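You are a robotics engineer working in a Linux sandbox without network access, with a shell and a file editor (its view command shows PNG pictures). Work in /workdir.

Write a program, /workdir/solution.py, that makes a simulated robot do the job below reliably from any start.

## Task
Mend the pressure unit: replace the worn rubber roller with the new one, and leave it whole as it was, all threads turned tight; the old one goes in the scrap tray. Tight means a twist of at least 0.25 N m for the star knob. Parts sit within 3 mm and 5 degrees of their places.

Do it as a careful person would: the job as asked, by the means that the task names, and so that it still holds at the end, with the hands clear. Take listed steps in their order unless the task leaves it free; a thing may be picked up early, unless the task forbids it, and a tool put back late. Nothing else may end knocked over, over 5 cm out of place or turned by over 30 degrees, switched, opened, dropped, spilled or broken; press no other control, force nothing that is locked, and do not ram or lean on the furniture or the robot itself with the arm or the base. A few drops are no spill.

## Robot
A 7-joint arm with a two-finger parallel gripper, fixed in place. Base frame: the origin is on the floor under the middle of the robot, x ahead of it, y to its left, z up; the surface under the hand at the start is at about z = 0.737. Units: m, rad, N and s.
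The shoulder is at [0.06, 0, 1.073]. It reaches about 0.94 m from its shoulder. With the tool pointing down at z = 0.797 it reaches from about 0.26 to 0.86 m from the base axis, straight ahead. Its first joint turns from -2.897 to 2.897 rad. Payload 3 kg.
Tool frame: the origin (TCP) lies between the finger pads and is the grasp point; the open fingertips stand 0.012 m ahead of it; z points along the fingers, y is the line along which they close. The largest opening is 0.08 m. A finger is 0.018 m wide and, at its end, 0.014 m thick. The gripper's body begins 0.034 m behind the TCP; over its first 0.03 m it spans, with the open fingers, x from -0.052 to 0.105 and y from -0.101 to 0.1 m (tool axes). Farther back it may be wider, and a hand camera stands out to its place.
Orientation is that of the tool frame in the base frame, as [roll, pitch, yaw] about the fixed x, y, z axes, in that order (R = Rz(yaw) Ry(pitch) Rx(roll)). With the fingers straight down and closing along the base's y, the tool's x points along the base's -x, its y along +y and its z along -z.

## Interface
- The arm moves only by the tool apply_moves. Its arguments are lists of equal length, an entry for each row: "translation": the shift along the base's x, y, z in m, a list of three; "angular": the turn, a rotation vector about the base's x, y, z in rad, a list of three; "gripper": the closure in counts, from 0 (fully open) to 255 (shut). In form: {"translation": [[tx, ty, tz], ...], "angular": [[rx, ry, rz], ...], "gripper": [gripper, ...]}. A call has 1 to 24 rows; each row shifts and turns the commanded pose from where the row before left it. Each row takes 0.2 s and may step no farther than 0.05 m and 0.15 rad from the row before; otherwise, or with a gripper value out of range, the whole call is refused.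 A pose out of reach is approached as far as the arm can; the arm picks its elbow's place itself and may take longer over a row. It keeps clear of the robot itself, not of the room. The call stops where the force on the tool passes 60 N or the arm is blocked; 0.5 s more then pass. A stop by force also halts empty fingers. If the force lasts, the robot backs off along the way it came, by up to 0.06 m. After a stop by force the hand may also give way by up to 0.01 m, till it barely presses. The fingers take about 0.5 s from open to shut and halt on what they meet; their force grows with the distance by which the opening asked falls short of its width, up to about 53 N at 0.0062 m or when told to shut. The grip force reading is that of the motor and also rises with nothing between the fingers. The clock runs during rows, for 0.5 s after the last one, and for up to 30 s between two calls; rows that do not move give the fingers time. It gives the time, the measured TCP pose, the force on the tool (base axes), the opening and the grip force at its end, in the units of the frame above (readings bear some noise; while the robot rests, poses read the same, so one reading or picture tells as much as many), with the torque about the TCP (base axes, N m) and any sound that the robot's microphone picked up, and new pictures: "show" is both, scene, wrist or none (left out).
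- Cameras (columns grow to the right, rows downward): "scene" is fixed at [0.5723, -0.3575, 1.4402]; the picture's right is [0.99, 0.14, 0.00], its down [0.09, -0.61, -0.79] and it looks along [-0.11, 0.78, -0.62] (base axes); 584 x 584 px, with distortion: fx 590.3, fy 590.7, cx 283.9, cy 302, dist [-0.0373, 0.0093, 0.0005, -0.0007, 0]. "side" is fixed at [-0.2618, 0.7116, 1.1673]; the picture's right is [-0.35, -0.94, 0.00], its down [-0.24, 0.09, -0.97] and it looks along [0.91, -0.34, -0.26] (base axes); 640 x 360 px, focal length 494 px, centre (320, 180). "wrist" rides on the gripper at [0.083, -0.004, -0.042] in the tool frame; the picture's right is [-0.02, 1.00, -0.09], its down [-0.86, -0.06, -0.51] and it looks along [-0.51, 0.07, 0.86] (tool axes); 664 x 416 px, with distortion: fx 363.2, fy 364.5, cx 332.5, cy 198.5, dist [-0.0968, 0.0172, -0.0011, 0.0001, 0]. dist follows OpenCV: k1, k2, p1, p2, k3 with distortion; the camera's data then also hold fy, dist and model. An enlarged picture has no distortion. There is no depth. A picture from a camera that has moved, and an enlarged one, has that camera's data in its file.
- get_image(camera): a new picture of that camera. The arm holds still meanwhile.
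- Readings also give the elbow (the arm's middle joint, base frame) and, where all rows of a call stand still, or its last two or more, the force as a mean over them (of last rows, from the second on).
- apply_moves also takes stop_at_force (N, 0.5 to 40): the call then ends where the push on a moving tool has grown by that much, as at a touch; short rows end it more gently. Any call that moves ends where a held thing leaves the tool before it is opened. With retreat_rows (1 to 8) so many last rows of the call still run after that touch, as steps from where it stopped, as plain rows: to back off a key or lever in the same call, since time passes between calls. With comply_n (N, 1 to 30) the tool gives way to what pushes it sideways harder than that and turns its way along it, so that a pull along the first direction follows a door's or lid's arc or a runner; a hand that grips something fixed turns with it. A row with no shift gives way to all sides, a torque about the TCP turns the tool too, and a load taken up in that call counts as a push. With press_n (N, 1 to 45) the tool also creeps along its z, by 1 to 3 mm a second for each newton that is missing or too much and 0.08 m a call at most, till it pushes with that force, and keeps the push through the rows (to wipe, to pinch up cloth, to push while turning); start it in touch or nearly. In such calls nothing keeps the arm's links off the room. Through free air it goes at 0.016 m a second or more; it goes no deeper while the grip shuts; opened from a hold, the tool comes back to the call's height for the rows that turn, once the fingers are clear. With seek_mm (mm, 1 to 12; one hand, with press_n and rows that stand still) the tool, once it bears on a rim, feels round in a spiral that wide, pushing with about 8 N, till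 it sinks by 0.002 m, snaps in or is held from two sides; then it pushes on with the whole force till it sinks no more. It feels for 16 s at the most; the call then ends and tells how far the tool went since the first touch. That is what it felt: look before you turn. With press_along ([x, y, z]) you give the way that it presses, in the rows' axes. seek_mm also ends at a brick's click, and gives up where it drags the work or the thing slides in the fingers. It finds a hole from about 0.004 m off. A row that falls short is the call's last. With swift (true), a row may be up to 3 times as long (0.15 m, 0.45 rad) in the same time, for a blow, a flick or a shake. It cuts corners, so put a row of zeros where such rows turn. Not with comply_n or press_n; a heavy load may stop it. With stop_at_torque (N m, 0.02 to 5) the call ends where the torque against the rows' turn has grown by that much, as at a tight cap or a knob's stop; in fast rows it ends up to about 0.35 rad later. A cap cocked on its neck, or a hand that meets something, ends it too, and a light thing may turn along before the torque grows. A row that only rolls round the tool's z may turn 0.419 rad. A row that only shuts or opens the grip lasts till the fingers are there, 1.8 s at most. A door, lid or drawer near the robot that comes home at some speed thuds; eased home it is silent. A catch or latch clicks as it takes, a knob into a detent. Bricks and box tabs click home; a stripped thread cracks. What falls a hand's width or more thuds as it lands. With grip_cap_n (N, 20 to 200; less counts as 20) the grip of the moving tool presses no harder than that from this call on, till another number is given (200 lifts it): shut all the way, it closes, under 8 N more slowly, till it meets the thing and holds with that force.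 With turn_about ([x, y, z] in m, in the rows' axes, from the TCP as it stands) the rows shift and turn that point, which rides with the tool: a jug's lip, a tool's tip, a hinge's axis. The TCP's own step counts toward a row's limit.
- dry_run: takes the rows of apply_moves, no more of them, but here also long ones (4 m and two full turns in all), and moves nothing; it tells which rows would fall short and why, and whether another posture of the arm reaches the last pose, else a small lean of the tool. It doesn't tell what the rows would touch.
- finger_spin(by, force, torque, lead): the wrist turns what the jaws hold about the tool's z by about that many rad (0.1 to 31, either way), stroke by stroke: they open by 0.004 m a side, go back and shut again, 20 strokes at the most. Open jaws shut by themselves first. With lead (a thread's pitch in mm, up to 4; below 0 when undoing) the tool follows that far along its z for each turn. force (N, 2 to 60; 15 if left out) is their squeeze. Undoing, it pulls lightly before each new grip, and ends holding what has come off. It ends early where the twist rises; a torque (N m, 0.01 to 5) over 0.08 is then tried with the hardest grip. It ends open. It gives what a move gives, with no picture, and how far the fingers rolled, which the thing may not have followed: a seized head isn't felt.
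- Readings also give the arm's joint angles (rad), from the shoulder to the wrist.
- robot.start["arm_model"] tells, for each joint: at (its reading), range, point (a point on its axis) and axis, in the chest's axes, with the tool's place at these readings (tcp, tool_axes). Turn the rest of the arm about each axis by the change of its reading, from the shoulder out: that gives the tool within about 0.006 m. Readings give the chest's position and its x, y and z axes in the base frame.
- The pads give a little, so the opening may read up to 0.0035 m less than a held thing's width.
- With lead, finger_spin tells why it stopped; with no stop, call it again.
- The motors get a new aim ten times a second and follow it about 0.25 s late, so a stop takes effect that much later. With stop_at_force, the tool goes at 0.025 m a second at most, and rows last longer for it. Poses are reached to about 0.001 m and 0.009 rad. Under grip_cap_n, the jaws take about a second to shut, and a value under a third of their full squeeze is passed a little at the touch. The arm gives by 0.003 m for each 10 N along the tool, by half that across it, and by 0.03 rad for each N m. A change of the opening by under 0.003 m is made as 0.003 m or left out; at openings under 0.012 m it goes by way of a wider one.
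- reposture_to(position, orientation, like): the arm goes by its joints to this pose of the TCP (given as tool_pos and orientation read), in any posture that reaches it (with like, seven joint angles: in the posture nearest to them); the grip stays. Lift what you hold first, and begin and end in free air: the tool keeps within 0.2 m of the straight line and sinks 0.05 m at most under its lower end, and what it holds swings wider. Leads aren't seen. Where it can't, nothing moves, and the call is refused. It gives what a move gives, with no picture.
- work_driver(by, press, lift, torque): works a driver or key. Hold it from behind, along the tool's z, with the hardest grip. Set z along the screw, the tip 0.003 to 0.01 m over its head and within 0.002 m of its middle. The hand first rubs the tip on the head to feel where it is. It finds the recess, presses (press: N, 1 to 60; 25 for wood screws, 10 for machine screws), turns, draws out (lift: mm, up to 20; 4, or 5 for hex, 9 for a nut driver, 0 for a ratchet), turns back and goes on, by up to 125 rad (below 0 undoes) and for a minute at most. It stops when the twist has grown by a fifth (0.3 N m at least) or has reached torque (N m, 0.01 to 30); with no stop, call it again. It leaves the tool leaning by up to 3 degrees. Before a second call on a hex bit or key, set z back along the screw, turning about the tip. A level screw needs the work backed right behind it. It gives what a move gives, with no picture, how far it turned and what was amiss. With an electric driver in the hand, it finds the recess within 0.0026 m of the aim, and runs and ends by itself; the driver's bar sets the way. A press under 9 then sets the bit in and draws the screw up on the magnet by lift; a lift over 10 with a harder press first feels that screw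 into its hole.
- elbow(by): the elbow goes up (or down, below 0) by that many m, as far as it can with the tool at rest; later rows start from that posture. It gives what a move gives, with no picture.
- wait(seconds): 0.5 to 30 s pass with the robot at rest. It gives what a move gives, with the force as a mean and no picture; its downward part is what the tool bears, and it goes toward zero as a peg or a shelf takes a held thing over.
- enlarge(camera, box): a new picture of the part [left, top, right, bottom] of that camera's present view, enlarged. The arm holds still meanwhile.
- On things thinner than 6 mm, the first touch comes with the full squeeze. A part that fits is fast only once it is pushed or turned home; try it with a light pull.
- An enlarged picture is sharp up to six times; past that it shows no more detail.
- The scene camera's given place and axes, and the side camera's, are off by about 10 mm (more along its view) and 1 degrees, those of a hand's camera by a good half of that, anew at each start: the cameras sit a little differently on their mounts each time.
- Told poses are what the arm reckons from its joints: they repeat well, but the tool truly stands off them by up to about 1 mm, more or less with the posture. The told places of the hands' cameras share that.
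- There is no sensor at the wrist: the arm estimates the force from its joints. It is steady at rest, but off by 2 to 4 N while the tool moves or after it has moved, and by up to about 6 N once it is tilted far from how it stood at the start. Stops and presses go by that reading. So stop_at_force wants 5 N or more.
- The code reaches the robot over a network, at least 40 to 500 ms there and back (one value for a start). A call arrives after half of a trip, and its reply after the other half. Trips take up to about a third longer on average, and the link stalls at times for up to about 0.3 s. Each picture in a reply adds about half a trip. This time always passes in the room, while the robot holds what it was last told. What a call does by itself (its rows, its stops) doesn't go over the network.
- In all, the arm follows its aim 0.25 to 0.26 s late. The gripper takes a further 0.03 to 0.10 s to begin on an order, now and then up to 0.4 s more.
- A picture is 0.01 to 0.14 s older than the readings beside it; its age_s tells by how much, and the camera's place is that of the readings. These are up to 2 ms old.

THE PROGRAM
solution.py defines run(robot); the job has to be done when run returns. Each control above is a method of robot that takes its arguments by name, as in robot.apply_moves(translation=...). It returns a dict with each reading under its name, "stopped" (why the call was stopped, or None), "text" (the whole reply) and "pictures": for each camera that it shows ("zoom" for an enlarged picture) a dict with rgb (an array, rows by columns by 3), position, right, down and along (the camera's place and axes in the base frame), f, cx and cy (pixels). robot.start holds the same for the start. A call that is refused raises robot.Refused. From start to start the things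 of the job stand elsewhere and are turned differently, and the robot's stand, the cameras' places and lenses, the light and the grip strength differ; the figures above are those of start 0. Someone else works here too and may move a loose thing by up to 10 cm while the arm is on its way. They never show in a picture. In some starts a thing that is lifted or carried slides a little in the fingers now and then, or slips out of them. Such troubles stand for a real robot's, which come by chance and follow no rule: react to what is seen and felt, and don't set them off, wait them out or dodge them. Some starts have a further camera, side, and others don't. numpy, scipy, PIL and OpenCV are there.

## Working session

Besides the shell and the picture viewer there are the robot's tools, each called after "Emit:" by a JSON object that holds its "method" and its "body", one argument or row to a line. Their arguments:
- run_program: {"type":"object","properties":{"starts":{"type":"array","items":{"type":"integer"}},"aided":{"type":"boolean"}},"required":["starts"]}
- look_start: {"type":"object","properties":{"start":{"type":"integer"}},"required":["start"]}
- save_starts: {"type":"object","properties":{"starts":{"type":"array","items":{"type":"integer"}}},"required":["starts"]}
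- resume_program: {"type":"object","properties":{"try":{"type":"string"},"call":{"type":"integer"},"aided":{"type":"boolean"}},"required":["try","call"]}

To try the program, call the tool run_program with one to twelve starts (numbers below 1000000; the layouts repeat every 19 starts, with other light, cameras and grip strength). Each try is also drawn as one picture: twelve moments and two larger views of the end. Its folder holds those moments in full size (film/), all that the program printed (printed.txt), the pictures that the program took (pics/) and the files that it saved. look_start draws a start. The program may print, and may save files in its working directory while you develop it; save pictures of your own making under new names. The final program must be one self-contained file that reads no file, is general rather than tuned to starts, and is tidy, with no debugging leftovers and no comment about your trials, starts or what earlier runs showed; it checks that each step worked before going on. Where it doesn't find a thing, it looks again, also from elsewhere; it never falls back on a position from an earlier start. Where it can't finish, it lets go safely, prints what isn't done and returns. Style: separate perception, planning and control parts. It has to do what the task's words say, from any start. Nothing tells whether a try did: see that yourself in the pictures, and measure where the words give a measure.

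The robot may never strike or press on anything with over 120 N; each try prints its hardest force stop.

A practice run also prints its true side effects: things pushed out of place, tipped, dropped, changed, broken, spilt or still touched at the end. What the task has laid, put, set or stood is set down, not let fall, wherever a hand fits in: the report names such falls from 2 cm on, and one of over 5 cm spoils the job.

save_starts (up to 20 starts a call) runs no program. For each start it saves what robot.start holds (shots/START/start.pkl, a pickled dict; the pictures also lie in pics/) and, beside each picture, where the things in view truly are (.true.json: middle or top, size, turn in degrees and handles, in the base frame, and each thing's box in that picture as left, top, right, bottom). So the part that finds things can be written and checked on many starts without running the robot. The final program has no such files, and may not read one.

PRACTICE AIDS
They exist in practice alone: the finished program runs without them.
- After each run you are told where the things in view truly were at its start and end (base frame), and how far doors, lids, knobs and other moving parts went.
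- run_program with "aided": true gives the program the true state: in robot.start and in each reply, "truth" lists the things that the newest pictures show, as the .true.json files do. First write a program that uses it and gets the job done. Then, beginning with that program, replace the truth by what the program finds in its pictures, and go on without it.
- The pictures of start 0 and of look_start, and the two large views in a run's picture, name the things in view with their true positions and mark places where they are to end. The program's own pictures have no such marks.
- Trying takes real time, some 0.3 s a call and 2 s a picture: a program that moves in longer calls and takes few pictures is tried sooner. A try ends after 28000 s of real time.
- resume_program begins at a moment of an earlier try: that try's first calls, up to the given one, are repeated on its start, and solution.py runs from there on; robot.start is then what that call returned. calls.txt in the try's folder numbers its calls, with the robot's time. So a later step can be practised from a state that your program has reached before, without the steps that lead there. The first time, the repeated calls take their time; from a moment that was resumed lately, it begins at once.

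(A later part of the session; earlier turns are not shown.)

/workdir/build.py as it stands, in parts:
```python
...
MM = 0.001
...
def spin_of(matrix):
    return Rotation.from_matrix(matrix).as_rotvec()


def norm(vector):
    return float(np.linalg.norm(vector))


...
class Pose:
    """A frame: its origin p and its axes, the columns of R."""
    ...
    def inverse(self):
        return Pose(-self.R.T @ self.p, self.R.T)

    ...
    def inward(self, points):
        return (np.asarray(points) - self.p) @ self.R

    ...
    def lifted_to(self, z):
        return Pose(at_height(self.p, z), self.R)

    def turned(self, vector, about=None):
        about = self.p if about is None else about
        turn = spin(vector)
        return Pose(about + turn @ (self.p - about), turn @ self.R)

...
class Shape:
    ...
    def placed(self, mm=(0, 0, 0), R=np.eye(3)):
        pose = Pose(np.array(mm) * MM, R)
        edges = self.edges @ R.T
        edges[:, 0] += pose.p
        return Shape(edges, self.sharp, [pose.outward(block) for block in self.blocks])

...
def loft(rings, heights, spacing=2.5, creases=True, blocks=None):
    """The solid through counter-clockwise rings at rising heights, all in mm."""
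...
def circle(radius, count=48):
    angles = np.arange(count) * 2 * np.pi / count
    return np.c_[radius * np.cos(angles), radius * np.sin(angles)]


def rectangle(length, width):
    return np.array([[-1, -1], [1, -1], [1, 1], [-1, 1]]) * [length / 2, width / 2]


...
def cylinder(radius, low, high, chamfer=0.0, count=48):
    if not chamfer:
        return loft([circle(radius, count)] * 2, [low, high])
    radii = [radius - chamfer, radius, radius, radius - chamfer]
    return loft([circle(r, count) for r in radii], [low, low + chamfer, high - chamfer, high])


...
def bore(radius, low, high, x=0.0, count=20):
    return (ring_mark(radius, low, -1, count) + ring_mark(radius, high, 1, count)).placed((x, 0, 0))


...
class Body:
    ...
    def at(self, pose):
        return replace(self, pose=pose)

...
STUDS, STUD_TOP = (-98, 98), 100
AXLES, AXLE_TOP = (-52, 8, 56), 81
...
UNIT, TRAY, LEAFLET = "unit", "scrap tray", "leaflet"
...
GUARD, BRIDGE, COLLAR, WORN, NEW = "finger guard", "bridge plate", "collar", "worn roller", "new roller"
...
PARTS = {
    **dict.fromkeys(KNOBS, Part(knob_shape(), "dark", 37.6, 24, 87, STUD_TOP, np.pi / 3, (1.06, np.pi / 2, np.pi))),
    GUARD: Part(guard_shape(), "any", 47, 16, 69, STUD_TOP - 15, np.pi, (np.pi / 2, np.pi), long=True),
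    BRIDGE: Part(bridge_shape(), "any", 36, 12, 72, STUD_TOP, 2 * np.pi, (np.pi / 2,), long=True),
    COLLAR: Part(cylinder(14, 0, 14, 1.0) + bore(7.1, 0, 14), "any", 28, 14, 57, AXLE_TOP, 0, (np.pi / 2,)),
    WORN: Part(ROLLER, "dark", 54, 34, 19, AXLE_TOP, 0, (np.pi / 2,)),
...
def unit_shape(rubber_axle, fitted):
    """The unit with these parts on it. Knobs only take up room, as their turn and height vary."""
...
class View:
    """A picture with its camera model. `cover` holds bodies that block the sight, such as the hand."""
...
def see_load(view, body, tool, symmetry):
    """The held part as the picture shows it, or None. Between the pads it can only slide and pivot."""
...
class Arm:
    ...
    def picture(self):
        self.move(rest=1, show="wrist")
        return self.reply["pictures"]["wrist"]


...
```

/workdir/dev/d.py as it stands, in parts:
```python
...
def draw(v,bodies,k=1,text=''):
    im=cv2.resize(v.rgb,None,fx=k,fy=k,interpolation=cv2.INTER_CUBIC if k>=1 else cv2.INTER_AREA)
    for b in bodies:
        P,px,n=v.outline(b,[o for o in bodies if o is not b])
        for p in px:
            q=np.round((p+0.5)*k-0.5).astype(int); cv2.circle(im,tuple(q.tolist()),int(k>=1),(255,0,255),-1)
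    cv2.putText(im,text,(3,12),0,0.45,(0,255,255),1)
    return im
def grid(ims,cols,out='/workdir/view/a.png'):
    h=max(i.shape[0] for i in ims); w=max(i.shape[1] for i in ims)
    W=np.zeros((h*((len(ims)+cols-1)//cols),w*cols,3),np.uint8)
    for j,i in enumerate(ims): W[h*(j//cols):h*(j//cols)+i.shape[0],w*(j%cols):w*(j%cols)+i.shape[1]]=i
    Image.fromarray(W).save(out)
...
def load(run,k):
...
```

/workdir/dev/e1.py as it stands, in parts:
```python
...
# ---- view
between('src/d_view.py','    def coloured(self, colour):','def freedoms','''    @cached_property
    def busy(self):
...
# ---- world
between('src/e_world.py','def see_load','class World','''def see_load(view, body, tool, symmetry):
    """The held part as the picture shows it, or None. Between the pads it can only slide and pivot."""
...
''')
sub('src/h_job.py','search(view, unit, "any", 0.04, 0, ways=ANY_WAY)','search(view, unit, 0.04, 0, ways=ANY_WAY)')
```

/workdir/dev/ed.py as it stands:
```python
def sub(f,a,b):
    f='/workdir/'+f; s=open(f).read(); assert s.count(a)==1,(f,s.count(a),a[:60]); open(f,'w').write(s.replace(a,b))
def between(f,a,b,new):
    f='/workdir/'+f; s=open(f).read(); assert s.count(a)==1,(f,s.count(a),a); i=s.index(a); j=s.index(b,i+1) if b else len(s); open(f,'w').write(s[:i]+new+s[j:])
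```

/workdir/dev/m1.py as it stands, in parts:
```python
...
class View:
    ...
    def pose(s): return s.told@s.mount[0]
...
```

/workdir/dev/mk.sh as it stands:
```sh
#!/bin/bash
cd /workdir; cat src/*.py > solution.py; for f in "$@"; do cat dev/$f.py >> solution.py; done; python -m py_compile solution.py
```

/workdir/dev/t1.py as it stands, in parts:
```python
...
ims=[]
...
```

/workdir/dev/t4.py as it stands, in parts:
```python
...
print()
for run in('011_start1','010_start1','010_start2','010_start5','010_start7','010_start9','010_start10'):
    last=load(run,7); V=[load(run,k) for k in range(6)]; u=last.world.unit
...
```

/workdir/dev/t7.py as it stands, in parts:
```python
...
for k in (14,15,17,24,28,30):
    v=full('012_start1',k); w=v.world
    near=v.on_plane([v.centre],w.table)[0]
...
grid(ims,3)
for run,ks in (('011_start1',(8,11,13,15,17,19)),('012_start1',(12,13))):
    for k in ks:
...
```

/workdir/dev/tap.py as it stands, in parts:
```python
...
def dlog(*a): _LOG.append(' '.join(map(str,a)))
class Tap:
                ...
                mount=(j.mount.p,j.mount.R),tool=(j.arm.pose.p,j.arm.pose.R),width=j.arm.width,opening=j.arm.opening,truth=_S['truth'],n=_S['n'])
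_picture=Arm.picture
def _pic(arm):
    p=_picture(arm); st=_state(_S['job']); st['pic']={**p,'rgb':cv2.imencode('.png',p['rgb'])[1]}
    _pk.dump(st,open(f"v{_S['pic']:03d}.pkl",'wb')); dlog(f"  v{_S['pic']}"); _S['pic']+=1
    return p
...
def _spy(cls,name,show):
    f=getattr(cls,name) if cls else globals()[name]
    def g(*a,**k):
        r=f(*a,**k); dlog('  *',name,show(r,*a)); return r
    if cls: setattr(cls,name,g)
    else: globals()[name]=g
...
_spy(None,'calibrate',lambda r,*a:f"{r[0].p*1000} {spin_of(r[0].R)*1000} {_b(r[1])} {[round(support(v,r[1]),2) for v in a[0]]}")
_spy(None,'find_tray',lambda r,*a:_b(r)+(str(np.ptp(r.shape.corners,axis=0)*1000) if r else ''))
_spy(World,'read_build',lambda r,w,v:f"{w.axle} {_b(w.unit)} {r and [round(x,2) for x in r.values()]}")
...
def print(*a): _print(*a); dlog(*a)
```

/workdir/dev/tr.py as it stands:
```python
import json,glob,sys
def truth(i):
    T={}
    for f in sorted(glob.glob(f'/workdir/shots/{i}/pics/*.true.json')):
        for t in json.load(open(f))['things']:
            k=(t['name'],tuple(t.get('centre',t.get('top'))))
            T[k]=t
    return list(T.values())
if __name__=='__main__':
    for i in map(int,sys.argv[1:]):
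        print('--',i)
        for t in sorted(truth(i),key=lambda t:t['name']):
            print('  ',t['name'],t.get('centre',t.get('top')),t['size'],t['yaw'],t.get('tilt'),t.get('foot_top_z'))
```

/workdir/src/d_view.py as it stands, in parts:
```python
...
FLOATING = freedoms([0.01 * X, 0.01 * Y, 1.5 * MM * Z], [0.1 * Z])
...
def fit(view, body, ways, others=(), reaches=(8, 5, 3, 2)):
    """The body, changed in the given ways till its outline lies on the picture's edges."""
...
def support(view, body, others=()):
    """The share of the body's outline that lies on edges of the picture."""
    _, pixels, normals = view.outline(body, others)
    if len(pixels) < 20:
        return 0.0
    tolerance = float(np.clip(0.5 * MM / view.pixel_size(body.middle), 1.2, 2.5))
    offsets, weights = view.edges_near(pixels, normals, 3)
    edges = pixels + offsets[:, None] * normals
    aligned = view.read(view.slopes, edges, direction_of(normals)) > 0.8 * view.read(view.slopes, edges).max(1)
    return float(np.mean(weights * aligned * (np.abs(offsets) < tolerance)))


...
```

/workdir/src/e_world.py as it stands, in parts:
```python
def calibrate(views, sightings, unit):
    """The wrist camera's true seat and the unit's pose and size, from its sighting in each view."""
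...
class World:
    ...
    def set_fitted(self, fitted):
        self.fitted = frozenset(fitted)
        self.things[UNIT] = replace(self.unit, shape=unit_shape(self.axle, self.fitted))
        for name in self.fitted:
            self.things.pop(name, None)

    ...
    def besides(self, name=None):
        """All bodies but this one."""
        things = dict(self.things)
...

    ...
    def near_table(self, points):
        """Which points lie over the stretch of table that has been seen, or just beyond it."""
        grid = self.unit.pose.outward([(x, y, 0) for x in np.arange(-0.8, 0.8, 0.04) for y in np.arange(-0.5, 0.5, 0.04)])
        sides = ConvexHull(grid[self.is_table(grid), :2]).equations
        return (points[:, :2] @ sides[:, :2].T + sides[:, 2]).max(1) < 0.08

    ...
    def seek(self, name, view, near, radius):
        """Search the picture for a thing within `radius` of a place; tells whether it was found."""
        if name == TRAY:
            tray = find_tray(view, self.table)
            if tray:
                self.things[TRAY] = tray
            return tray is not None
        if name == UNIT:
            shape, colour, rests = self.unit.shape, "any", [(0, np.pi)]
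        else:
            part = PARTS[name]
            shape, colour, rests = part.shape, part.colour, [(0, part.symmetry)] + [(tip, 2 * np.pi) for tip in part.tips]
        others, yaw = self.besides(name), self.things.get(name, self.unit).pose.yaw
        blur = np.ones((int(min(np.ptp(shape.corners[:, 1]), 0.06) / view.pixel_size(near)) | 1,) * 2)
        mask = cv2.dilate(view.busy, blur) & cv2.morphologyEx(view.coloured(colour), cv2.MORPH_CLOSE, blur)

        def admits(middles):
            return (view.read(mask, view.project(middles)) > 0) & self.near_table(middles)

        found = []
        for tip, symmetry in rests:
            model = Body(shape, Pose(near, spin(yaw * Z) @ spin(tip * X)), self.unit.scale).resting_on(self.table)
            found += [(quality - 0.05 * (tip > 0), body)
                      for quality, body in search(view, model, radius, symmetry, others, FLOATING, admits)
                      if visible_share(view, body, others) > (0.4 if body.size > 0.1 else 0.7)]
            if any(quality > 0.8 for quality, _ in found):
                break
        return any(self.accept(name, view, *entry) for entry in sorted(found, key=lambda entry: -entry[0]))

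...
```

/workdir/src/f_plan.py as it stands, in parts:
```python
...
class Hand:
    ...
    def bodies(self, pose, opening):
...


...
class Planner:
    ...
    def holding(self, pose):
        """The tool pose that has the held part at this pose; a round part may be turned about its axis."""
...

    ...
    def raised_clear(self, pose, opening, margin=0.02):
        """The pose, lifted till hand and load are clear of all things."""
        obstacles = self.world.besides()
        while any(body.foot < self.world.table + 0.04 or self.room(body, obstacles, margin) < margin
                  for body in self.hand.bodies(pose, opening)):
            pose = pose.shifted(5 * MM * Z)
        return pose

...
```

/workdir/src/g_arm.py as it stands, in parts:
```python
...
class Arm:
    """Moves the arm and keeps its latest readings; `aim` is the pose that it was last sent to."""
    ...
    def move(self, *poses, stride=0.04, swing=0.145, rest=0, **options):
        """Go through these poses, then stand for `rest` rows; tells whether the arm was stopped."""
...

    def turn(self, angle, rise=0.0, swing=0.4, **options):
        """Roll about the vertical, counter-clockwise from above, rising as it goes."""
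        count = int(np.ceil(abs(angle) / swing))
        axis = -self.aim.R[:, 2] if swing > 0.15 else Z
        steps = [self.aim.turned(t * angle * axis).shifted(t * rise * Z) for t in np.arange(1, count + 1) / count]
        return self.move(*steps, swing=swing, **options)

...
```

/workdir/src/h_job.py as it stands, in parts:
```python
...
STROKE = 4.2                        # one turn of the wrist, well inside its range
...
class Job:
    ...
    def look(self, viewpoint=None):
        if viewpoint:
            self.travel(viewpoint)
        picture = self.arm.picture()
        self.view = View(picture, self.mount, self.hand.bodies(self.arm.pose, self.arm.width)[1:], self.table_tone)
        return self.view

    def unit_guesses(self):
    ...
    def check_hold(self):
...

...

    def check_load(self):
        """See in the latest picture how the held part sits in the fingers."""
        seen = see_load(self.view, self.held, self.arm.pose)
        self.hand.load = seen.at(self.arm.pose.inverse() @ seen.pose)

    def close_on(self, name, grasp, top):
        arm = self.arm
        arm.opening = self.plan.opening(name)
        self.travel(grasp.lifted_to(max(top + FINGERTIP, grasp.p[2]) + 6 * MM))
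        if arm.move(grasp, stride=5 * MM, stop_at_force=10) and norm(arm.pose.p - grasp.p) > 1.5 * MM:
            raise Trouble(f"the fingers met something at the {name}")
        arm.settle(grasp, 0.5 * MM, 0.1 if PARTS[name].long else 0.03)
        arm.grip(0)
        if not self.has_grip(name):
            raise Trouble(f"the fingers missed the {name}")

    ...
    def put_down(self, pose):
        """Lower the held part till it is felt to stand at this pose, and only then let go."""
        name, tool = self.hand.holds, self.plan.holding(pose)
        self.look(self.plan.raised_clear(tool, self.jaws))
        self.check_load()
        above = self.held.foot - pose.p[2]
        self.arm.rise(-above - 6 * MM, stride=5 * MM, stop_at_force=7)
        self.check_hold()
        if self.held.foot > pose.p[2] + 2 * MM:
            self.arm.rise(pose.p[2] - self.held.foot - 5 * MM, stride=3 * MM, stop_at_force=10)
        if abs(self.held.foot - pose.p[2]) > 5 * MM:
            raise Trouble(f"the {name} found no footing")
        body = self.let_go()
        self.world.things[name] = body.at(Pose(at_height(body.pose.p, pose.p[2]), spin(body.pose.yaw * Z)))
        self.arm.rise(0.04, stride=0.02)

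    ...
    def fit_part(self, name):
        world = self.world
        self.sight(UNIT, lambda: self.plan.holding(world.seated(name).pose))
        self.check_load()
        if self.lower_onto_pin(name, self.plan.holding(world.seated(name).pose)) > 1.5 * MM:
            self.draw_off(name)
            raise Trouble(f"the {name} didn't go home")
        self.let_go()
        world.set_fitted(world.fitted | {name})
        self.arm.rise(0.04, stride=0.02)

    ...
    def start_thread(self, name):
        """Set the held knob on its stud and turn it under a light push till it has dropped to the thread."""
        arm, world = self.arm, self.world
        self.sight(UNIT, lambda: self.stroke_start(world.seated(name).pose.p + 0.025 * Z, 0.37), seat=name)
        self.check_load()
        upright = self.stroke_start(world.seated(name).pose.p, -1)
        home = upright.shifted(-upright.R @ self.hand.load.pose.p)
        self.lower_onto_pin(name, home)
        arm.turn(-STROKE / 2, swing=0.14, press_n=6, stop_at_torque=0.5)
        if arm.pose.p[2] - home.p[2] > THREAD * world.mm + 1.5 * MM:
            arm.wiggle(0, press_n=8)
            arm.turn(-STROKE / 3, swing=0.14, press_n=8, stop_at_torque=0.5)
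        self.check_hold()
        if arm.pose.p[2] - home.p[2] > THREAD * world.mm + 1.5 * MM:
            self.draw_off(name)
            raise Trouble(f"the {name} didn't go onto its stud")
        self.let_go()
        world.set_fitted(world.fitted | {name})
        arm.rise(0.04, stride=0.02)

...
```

View /workdir/view/a.png

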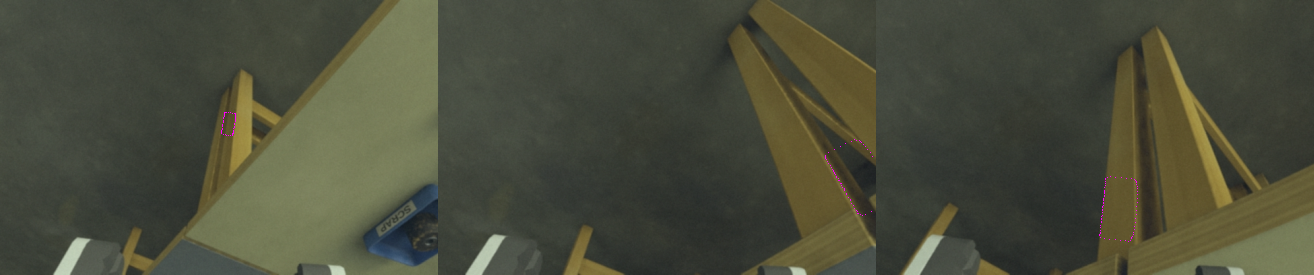

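```bash
cd /workdir/dev && cat > e2.py <<'E'
from ed import *
sub('src/d_view.py','''    """The share of the body's outline that lies on edges of the picture."""''','''    """The share of the body's outline that lies on edges of the picture; its worst direction counts half."""''')
sub('src/d_view.py','''    return float(np.mean(weights * aligned * (np.abs(offsets) < tolerance)))''','''    hits = weights * aligned * (np.abs(offsets) < tolerance)
    facing = (normals @ circle(1, 16)[:8].T) ** 4 + 1e-3
    return float(hits.mean() + np.min(hits @ facing / facing.sum(0))) / 2''')
sub('src/e_world.py','quality > 0.8 for quality','quality > 0.68 for quality')
sub('src/e_world.py','.max(1) < 0.08','.max(1) < 0.06')
E
python e2.py; cat > t8.py <<'E'
from d import *
import d
R=(('011_start1',.957,.737),('010_start2',.953,.734),('010_start5',.957,.731),('010_start7',.974,.733),('010_start9',.978,.742),('010_start10',.927,.731))
D=[]
for run,s,z in R:
    last=load(run,7); D.append((last,[load(run,k) for k in range(6)]))
def mk(L,W,H,c,stud,axle,G,Gw):
    def base_shape(rubber_axle):
        shape = loft([rectangle(L-2*c, W-2*c), rectangle(L,W), rectangle(L,W), rectangle(L-2*c, W-2*c)],[0, c, H-c, H], spacing=4)
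        for x in STUDS: shape += (cylinder(10, 16, 72, 0.8, 32) + cylinder(stud, 72, STUD_TOP, 1.2, 20)).placed((x, 0, 0))
        for x in AXLES:
            shape += cylinder(axle, 19, AXLE_TOP, 1.2, 20).placed((x, 0, 0))
            if x != rubber_axle: shape += cylinder(18, 19, 71, 1.0).placed((x, 0, 0))
        return shape
    d.base_shape=base_shape; a=Gw/2;b=a-3
    section = np.array([[-a, 0], [-b, 0], [-b, 15], [b, 15], [b, 0], [a, 0], [a, 18], [-a, 18]])
    ch=loft([section] * 2, [-G/2,G/2], spacing=3, blocks=[[0, 1, 2, 7], [2, 3, 6, 7], [3, 4, 5, 6]]).placed(R=np.c_[Y, Z, X])
    PARTS[GUARD]=replace(PARTS[GUARD],shape=sum((bore(4.2, 15, 18, x) for x in STUDS), ch)); unit_shape.cache_clear()
for a in((238,99.5,16.2,1.4,3.7,5.9,231,47),(240,100,16,1.5,4,6,232,47),(240,100,16,2,4,6,232,47),(239,100,16,1.5,3.85,6,232,47.5)):
    mk(*a); print(a)
    out=[]
    for (run,s,z),(last,V) in zip(R,D):
        w=last.world; w.set_fitted(w.fitted); u=w.unit; S=[]
        for v in V:
            v.pose=v.told@Pose(*last.st['mount']); b=u.at(v.told@v.pose.inverse()@u.pose); v.pose=v.told; S.append(b)
        m,b=calibrate(V,S,u); out.append([(b.scale-s)*1000,(b.foot-z)*1000,100*np.mean([support(v,b) for v in V]),100*min([support(v,b) for v in V])])
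        if run=='011_start1': M,U=m,b
    print(np.array(out).T)
    for run,ks in (('011_start1',(8,11,13,15,17,19)),('012_start1',(12,13))):
      for k in ks:
        v=load(run,k); v.pose=v.told@M; w=v.world; o=w.besides(UNIT)+([v.held] if v.held else [])
        b=fit(v,replace(w.unit,scale=U.scale,pose=U.pose),FLOATING,o,(8,5,3,2,2)); print(((b.pose.p-U.pose.p)*1000).round(1),round(support(v,b,o),2),end=' ')
    print()
E
python t8.py; sed -i 's/"any", *//;s/'"'any'"', *//' t1.py; cat t1.py
```

```text
(238, 99.5, 16.2, 1.4, 3.7, 5.9, 231, 47)
[[ -3.79  -4.2    3.15  -6.3    0.73 -10.76]
 [  0.77  -0.33  -0.5    0.76   0.23  -0.27]
 [ 76.08  78.64  71.22  77.1   72.97  70.93]
 [ 64.22  67.9   32.16  65.03  63.49  66.54]]
[ 0.1  0.4 -0.4] 0.68 [ 0.3 -0.3 -0.2] 0.68 [-0.2 -0.5 -0.2] 0.8 [-0.2 -0.3  0. ] 0.87 [-0.9 -0.7 -0.6] 0.81 [-0.2 -0.  -0.5] 0.71 [-1.3  0.3 -0.3] 0.69 [-0.3  0.1 -0.5] 0.75 
(240, 100, 16, 1.5, 4, 6, 232, 47)
[[ -6.52  -6.86   0.47 -10.52  -2.88 -13.73]
 [  1.11  -0.08  -0.29   1.14   0.51  -0.05]
 [ 72.14  76.43  71.11  76.28  71.17  70.89]
 [ 57.4   67.89  29.94  65.22  57.13  65.09]]
[ 0.   0.4 -0.4] 0.64 [ 0.6 -0.  -0.7] 0.62 [-0.4 -0.5  0. ] 0.75 [ 0.  -0.3  0.2] 0.89 [-0.7 -0.8 -0.3] 0.83 [-0.4  0.1 -0.4] 0.82 [-0.8  0.3 -0.4] 0.72 [-0.7  0.2 -0.4] 0.8 
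(240, 100, 16, 2, 4, 6, 232, 47)
[[ -7.29  -6.74   0.34  -8.65  -3.09 -13.94]
 [  1.28  -0.05  -0.19   0.93   0.68   0.02]
 [ 72.89  77.79  70.74  76.36  70.68  70.66]
 [ 60.87  70.41  29.66  65.14  57.3   62.58]]
[ 0.1  0.6 -0.7] 0.67 [ 0.5 -0.1 -0.8] 0.62 [-0.4 -0.6 -0.1] 0.73 [ 0.  -0.3  0.2] 0.9 [-0.8 -0.8 -0.6] 0.82 [-0.5  0.1 -0.4] 0.81 [-0.9  0.4 -0.5] 0.7 [-0.6  0.2 -0.5] 0.8 
(239, 100, 16, 1.5, 3.85, 6, 232, 47.5)
[[ -8.94  -6.34  -0.26 -11.63  -0.75 -12.6 ]
 [  0.9   -0.56  -0.7    0.62  -0.06  -0.33]
 [ 73.67  78.66  72.23  77.06  72.78  71.7 ]
 [ 66.12  69.41  31.33  65.85  63.12  66.65]]
[-0.   0.4 -0.3] 0.59 [ 0.3 -0.3 -0.2] 0.59 [-0.3 -0.5 -0.7] 0.82 [ 0.3 -0.4  0.4] 0.87 [-0.5 -1.  -0.2] 0.81 [-1.2  0.  -0.2] 0.79 [-1.5  0.3 -0.2] 0.72 [-1.  -0.1 -0.2] 0.78 
from d import *
ALL=frozenset(PARTS)-{NEW}
ims=[]
for i in map(int,sys.argv[2:]):
    s=start(i);g=[t for t in truth(i) if t['name']=='finger guard'][0]
    for cam in [sys.argv[1]]:
        v=View(s['pictures'][cam]);t0=time.time()
        ring=np.array([at_height(0.65*level(a),0.74) for a in np.arange(0,6.28,0.1)])
        c=ring[np.argmin(np.linalg.norm(v.project(ring)-v.centre,axis=1))]
        b=Body(unit_shape(-52,ALL),Pose(c,np.eye(3)),0.96)
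        px=v.project(np.array(g['centre'])+0.008*Z)
        r=search(v,b,0.6,np.pi,ways=SLIDING_AND_SIZE)
        print(i,cam,'ax',round(norm((c-g['centre'])[:2]),2),round(time.time()-t0),[(round(q,2),round(norm((p.pose.p-g['centre'])[:2])*1000),round(np.degrees(wrap(p.pose.yaw-np.radians(g['yaw']),np.pi))),round(float(p.scale),2)) for q,p in r[:2]])
```

```bash
cd /workdir/dev && cat > t9.py <<'E'
from d import *
for i in range(20):
    T=truth(i); k=[t for t in T if t['name']=='star knob']; g=[t for t in T if t['name']=='finger guard'][0]; b=[t for t in T if t['name']=='bridge plate']
    print(i,round(norm((np.array(k[0]['centre'])-k[1]['centre'])[:2])/.196,3),round(g['size'][0]/.232,3),b and round(b[0]['size'][0]/.226,3),end=' | ')
last=load('010_start5',7); ims=[]
for k in range(6):
    v=load('010_start5',k); v.pose=v.told@Pose(*last.st['mount']); ims.append(draw(v,[last.world.unit],0.66,str(round(support(v,last.world.unit),2))))
grid(ims,3)
E
python t9.py; (python t1.py scene $(seq 0 19) > /tmp/a.txt & python t1.py side $(for i in $(seq 0 19); do [ -f ../shots/$i/pics/000_side.png ] && echo $i; done) > /tmp/b.txt; wait); cat /tmp/a.txt /tmp/b.txt
```

```text
0 0.93 0.931 0.934 | 1 0.955 0.957 0.96 | 2 0.95 0.953 0.951 | 3 0.989 0.991 0.991 | 4 0.935 0.935 0.938 | 5 0.961 0.957 0.96 | 6 0.949 0.948 0.951 | 7 0.976 0.974 0.973 | 8 0.945 0.944 0.947 | 9 0.978 0.978 0.978 | 10 0.924 0.927 0.925 | 11 0.938 0.935 0.938 | 12 0.954 0.953 0.951 | 13 0.951 0.953 0.951 | 14 0.945 0.948 0.947 | 15 0.996 0.996 0.996 | 16 1.0 0.996 0.996 | 17 0.965 0.961 0.96 | 18 0.932 0.931 0.934 | 19 0.93 0.931 0.934 | 0 scene ax 0.06 16 [(0.75, 14, -1, 0.93), (0.75, 14, -1, 0.93)]
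1 scene ax 0.19 14 [(0.74, 13, 0, 0.96), (0.37, 19, 9, 0.95)]
2 scene ax 0.09 14 [(0.75, 8, -1, 0.94), (0.75, 8, -1, 0.94)]
3 scene ax 0.18 15 [(0.85, 19, 0, 0.98), (0.31, 722, 57, 0.95)]
4 scene ax 0.01 14 [(0.78, 36, 1, 0.9), (0.28, 39, -7, 0.94)]
5 scene ax 0.26 16 [(0.76, 14, 0, 0.94), (0.35, 21, -9, 0.95)]
6 scene ax 0.16 15 [(0.8, 6, 1, 0.95), (0.34, 20, 1, 0.96)]
7 scene ax 0.04 15 [(0.77, 17, 0, 0.96), (0.32, 25, -10, 0.97)]
8 scene ax 0.11 14 [(0.79, 7, 1, 0.94), (0.21, 556, -40, 0.97)]
9 scene ax 0.11 13 [(0.77, 16, 0, 0.98), (0.34, 21, -4, 0.95)]
10 scene ax 0.17 13 [(0.8, 15, 0, 0.94), (0.28, 1, -10, 0.96)]
11 scene ax 0.21 16 [(0.7, 11, 0, 0.94), (0.34, 41, 0, 0.94)]
12 scene ax 0.12 13 [(0.75, 25, 0, 0.96), (0.5, 33, 3, 0.93)]
13 scene ax 0.16 18 [(0.76, 32, 0, 0.93), (0.59, 34, -1, 0.93)]
14 scene ax 0.09 14 [(0.75, 52, 2, 0.92), (0.75, 52, 2, 0.92)]
15 scene ax 0.01 13 [(0.83, 27, 0, 0.98), (0.31, 327, -14, 0.93)]
16 scene ax 0.08 10 [(0.74, 15, 0, 1.0), (0.28, 450, -12, 0.94)]
17 scene ax 0.1 14 [(0.81, 8, 1, 0.96), (0.8, 8, 1, 0.96)]
18 scene ax 0.1 14 [(0.73, 41, 0, 0.93), (0.28, 372, -10, 0.94)]
19 scene ax 0.12 10 [(0.76, 34, 0, 0.93), (0.31, 335, -14, 0.96)]
0 side ax 0.15 15 [(0.83, 14, -1, 0.92), (0.82, 14, -1, 0.92)]
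1 side ax 0.07 16 [(0.77, 26, 0, 0.93), (0.41, 24, -8, 0.94)]
2 side ax 0.18 16 [(0.79, 45, -1, 0.91), (0.78, 45, -1, 0.91)]
3 side ax 0.1 9 [(0.68, 78, 0, 0.97), (0.35, 574, 19, 0.97)]
4 side ax 0.19 18 [(0.81, 28, 0, 0.9), (0.32, 146, 12, 0.96)]
5 side ax 0.26 8 [(0.62, 10, -1, 0.95), (0.33, 725, -1, 0.96)]
6 side ax 0.21 9 [(0.72, 111, -1, 0.9), (0.45, 107, -17, 0.95)]
7 side ax 0.22 17 [(0.85, 21, 1, 0.95), (0.34, 26, 10, 0.94)]
8 side ax 0.11 13 [(0.74, 92, 0, 0.9), (0.26, 696, -30, 0.96)]
9 side ax 0.11 15 [(0.72, 13, 0, 0.98), (0.72, 13, 0, 0.98)]
10 side ax 0.14 17 [(0.79, 20, 1, 0.92), (0.78, 20, 1, 0.92)]
11 side ax 0.24 11 [(0.74, 18, 0, 0.93), (0.69, 20, -2, 0.92)]
12 side ax 0.12 18 [(0.81, 23, 1, 0.93), (0.32, 24, 12, 0.96)]
13 side ax 0.05 9 [(0.75, 42, -1, 0.98), (0.4, 401, 15, 0.95)]
14 side ax 0.23 18 [(0.86, 5, 0, 0.93), (0.3, 9, 10, 0.97)]
15 side ax 0.01 17 [(0.77, 3, 1, 0.99), (0.77, 3, 1, 0.99)]
16 side ax 0.08 18 [(0.87, 14, -1, 1.01), (0.33, 308, 2, 0.94)]
17 side ax 0.17 18 [(0.77, 16, 0, 0.98), (0.26, 759, 3, 0.95)]
18 side ax 0.19 16 [(0.86, 7, 0, 0.94), (0.35, 4, 7, 0.95)]
19 side ax 0.12 16 [(0.73, 27, 0, 0.92), (0.29, 638, -24, 0.96)]
```

View /workdir/view/a.png

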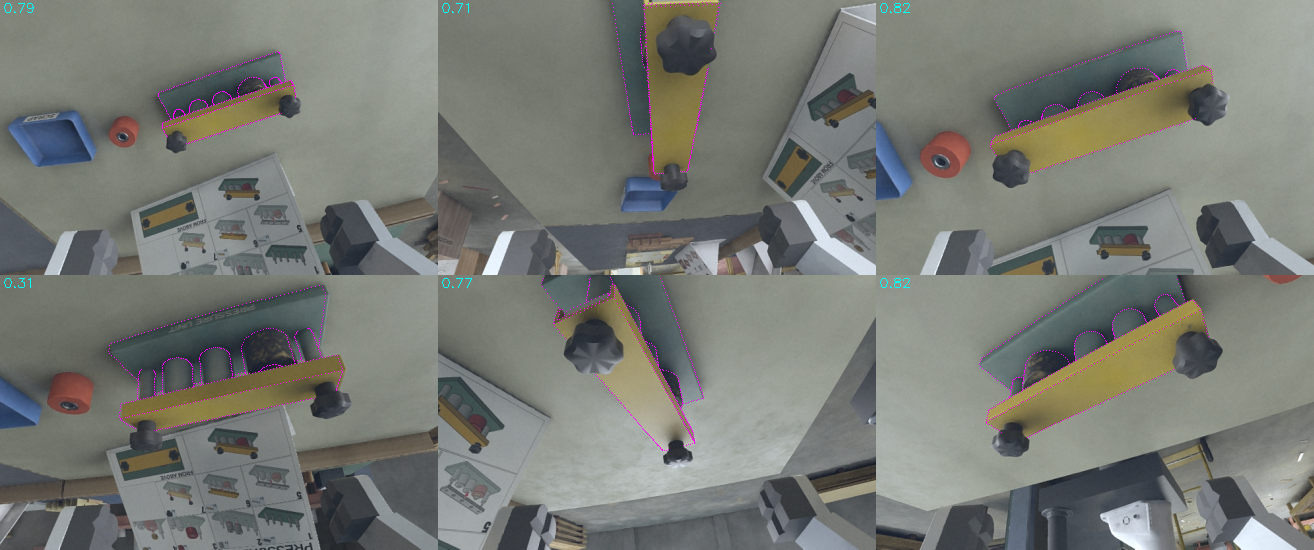

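```bash
cd /workdir/dev && cat > e3.py <<'E'
from ed import *
J='src/h_job.py'
sub(J,'''        self.view = View(picture, self.mount, self.hand.bodies(self.arm.pose, self.arm.width)[1:], self.table_tone)
        return self.view
''','''        self.view = View(picture, self.mount, self.hand.bodies(self.arm.pose, self.arm.width)[1:2], self.table_tone)
        self.check_hold()
        if self.hand.holds:
            self.check_load()
            self.view.cover.append(self.held)
        return self.view
''')
between(J,'    def check_load(self):','    def close_on','''    def check_load(self):
        """See in the latest picture whether the held part has slid in the fingers."""
        seen = see_load(self.view, self.held, self.arm.pose, PARTS[self.hand.holds].symmetry)
        if seen:
            load, before = seen.at(self.arm.pose.inverse() @ seen.pose), self.hand.load.pose
            if norm((load.pose.p - before.p) * [1, 1, 0.5]) > MM or norm(load.pose.R[:, 2] - before.R[:, 2]) > 0.025:
                self.hand.load = load

''')
sub(J,'''        self.look(self.plan.raised_clear(tool, self.jaws))
        self.check_load()
''','''        self.look(self.plan.raised_clear(tool, self.jaws))
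        self.arm.move(self.plan.holding(pose).lifted_to(self.arm.aim.p[2]))
''')
sub(J,'''        self.check_load()
        if self.lower_onto_pin''','''        if self.lower_onto_pin''')
sub(J,'''        self.check_load()
        upright =''','''        upright =''')
sub(J,'arm.turn(-STROKE / 2, swing=0.14, press_n=6','arm.turn(-STROKE / 2, swing=0.14, about=upright.p, press_n=6')
sub(J,'arm.turn(-STROKE / 3, swing=0.14, press_n=8','arm.turn(-STROKE / 3, swing=0.14, about=upright.p, press_n=8')
sub('src/g_arm.py','swing=0.4, **options','swing=0.4, about=None, **options')
sub('src/g_arm.py','self.aim.turned(t * angle * axis)','self.aim.turned(t * angle * axis, about)')
sub('src/f_plan.py','self.world.table + 0.04 or','self.world.table + 0.045 or')
sub('dev/tap.py',"_spy(None,'find_tray'","""_spy(None,'see_load',lambda r,v,b,t,s:r and f"{support(v,r):.2f} {(r.pose.p-b.pose.p)@t.R*1000} {np.degrees(spin_of(r.pose.R@b.pose.R.T)@t.R)}")
_spy(None,'find_tray'""")
sub('dev/tap.py','''dlog(f"  v{_S['pic']}")''','''dlog(f"  v{_S['pic']}",_held_truth(_S['job']))''')
sub('dev/tap.py','''_picture=Arm.picture''','''def _held_truth(j):
    T=_S['truth']; T=T.get('things',[]) if isinstance(T,dict) else T
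    return [f"{t['name'][:10]} {j.arm.pose.inward(t['centre'])*1000} t{t.get('tilt')}" for t in T if j.hand.holds and 'centre' in t and norm(j.arm.pose.p-t['centre'])<0.04] or ''
_picture=Arm.picture''')
E
python e3.py; python - <<'E'
import pickle
s=pickle.load(open('/workdir/runs/011_start1/v014.pkl','rb')); print(s['truth'])
E
```

```text
[{'name': 'new roller', 'centre': [0.297, 0.629, 0.755], 'size': [0.052, 0.052, 0.036], 'yaw': -35.0, 'tilt': 0, 'foot_top_z': [0.737, 0.773]}, {'name': 'steel roller', 'centre': [0.114, 0.605, 0.78], 'size': [0.034, 0.034, 0.05], 'yaw': 2.0, 'tilt': 0, 'foot_top_z': [0.755, 0.805]}, {'name': 'steel roller', 'centre': [0.16, 0.607, 0.78], 'size': [0.034, 0.034, 0.05], 'yaw': 2.0, 'tilt': 0, 'foot_top_z': [0.755, 0.805]}, {'name': 'bridge plate', 'centre': [0.106, 0.605, 0.812], 'size': [0.217, 0.034, 0.011], 'yaw': 2.0, 'tilt': 0, 'foot_top_z': [0.806, 0.817]}, {'name': 'finger guard', 'centre': [-0.254, 0.59, 0.786], 'size': [0.222, 0.045, 0.017], 'yaw': 2.0, 'tilt': 0, 'foot_top_z': [0.777, 0.794]}, {'name': 'star knob', 'centre': [-0.073, 0.558, 0.751], 'size': [0.036, 0.036, 0.028], 'yaw': -65.0, 'tilt': 0, 'foot_top_z': [0.737, 0.765]}, {'name': 'star knob', 'centre': [0.289, 0.533, 0.751], 'size': [0.036, 0.036, 0.028], 'yaw': -168.0, 'tilt': 0, 'foot_top_z': [0.737, 0.765]}, {'name': 'worn rubber roller', 'centre': [0.056, 0.603, 0.773], 'size': [0.052, 0.052, 0.036], 'yaw': 2.0, 'tilt': 0, 'foot_top_z': [0.755, 0.792]}, {'name': 'scrap', 'top': [0.45, 0.608, 0.741], 'size': [0.143, 0.111], 'yaw': 11.0}, {'name': 'roller base', 'centre': [0.106, 0.605, 0.785], 'size': [0.23, 0.096, 0.096], 'yaw': 2.0, 'tilt': 0, 'foot_top_z': [0.737, 0.833]}, {'name': 'roller leaflet', 'centre': [0.035, 0.845, 0.87], 'size': [0.42, 0.193, 0.265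], 'yaw': -6.0, 'tilt': 0, 'foot_top_z': [0.737, 1.002]}]
```

```bash
cd /workdir && dev/mk.sh tap
```

```text
(no output)
```

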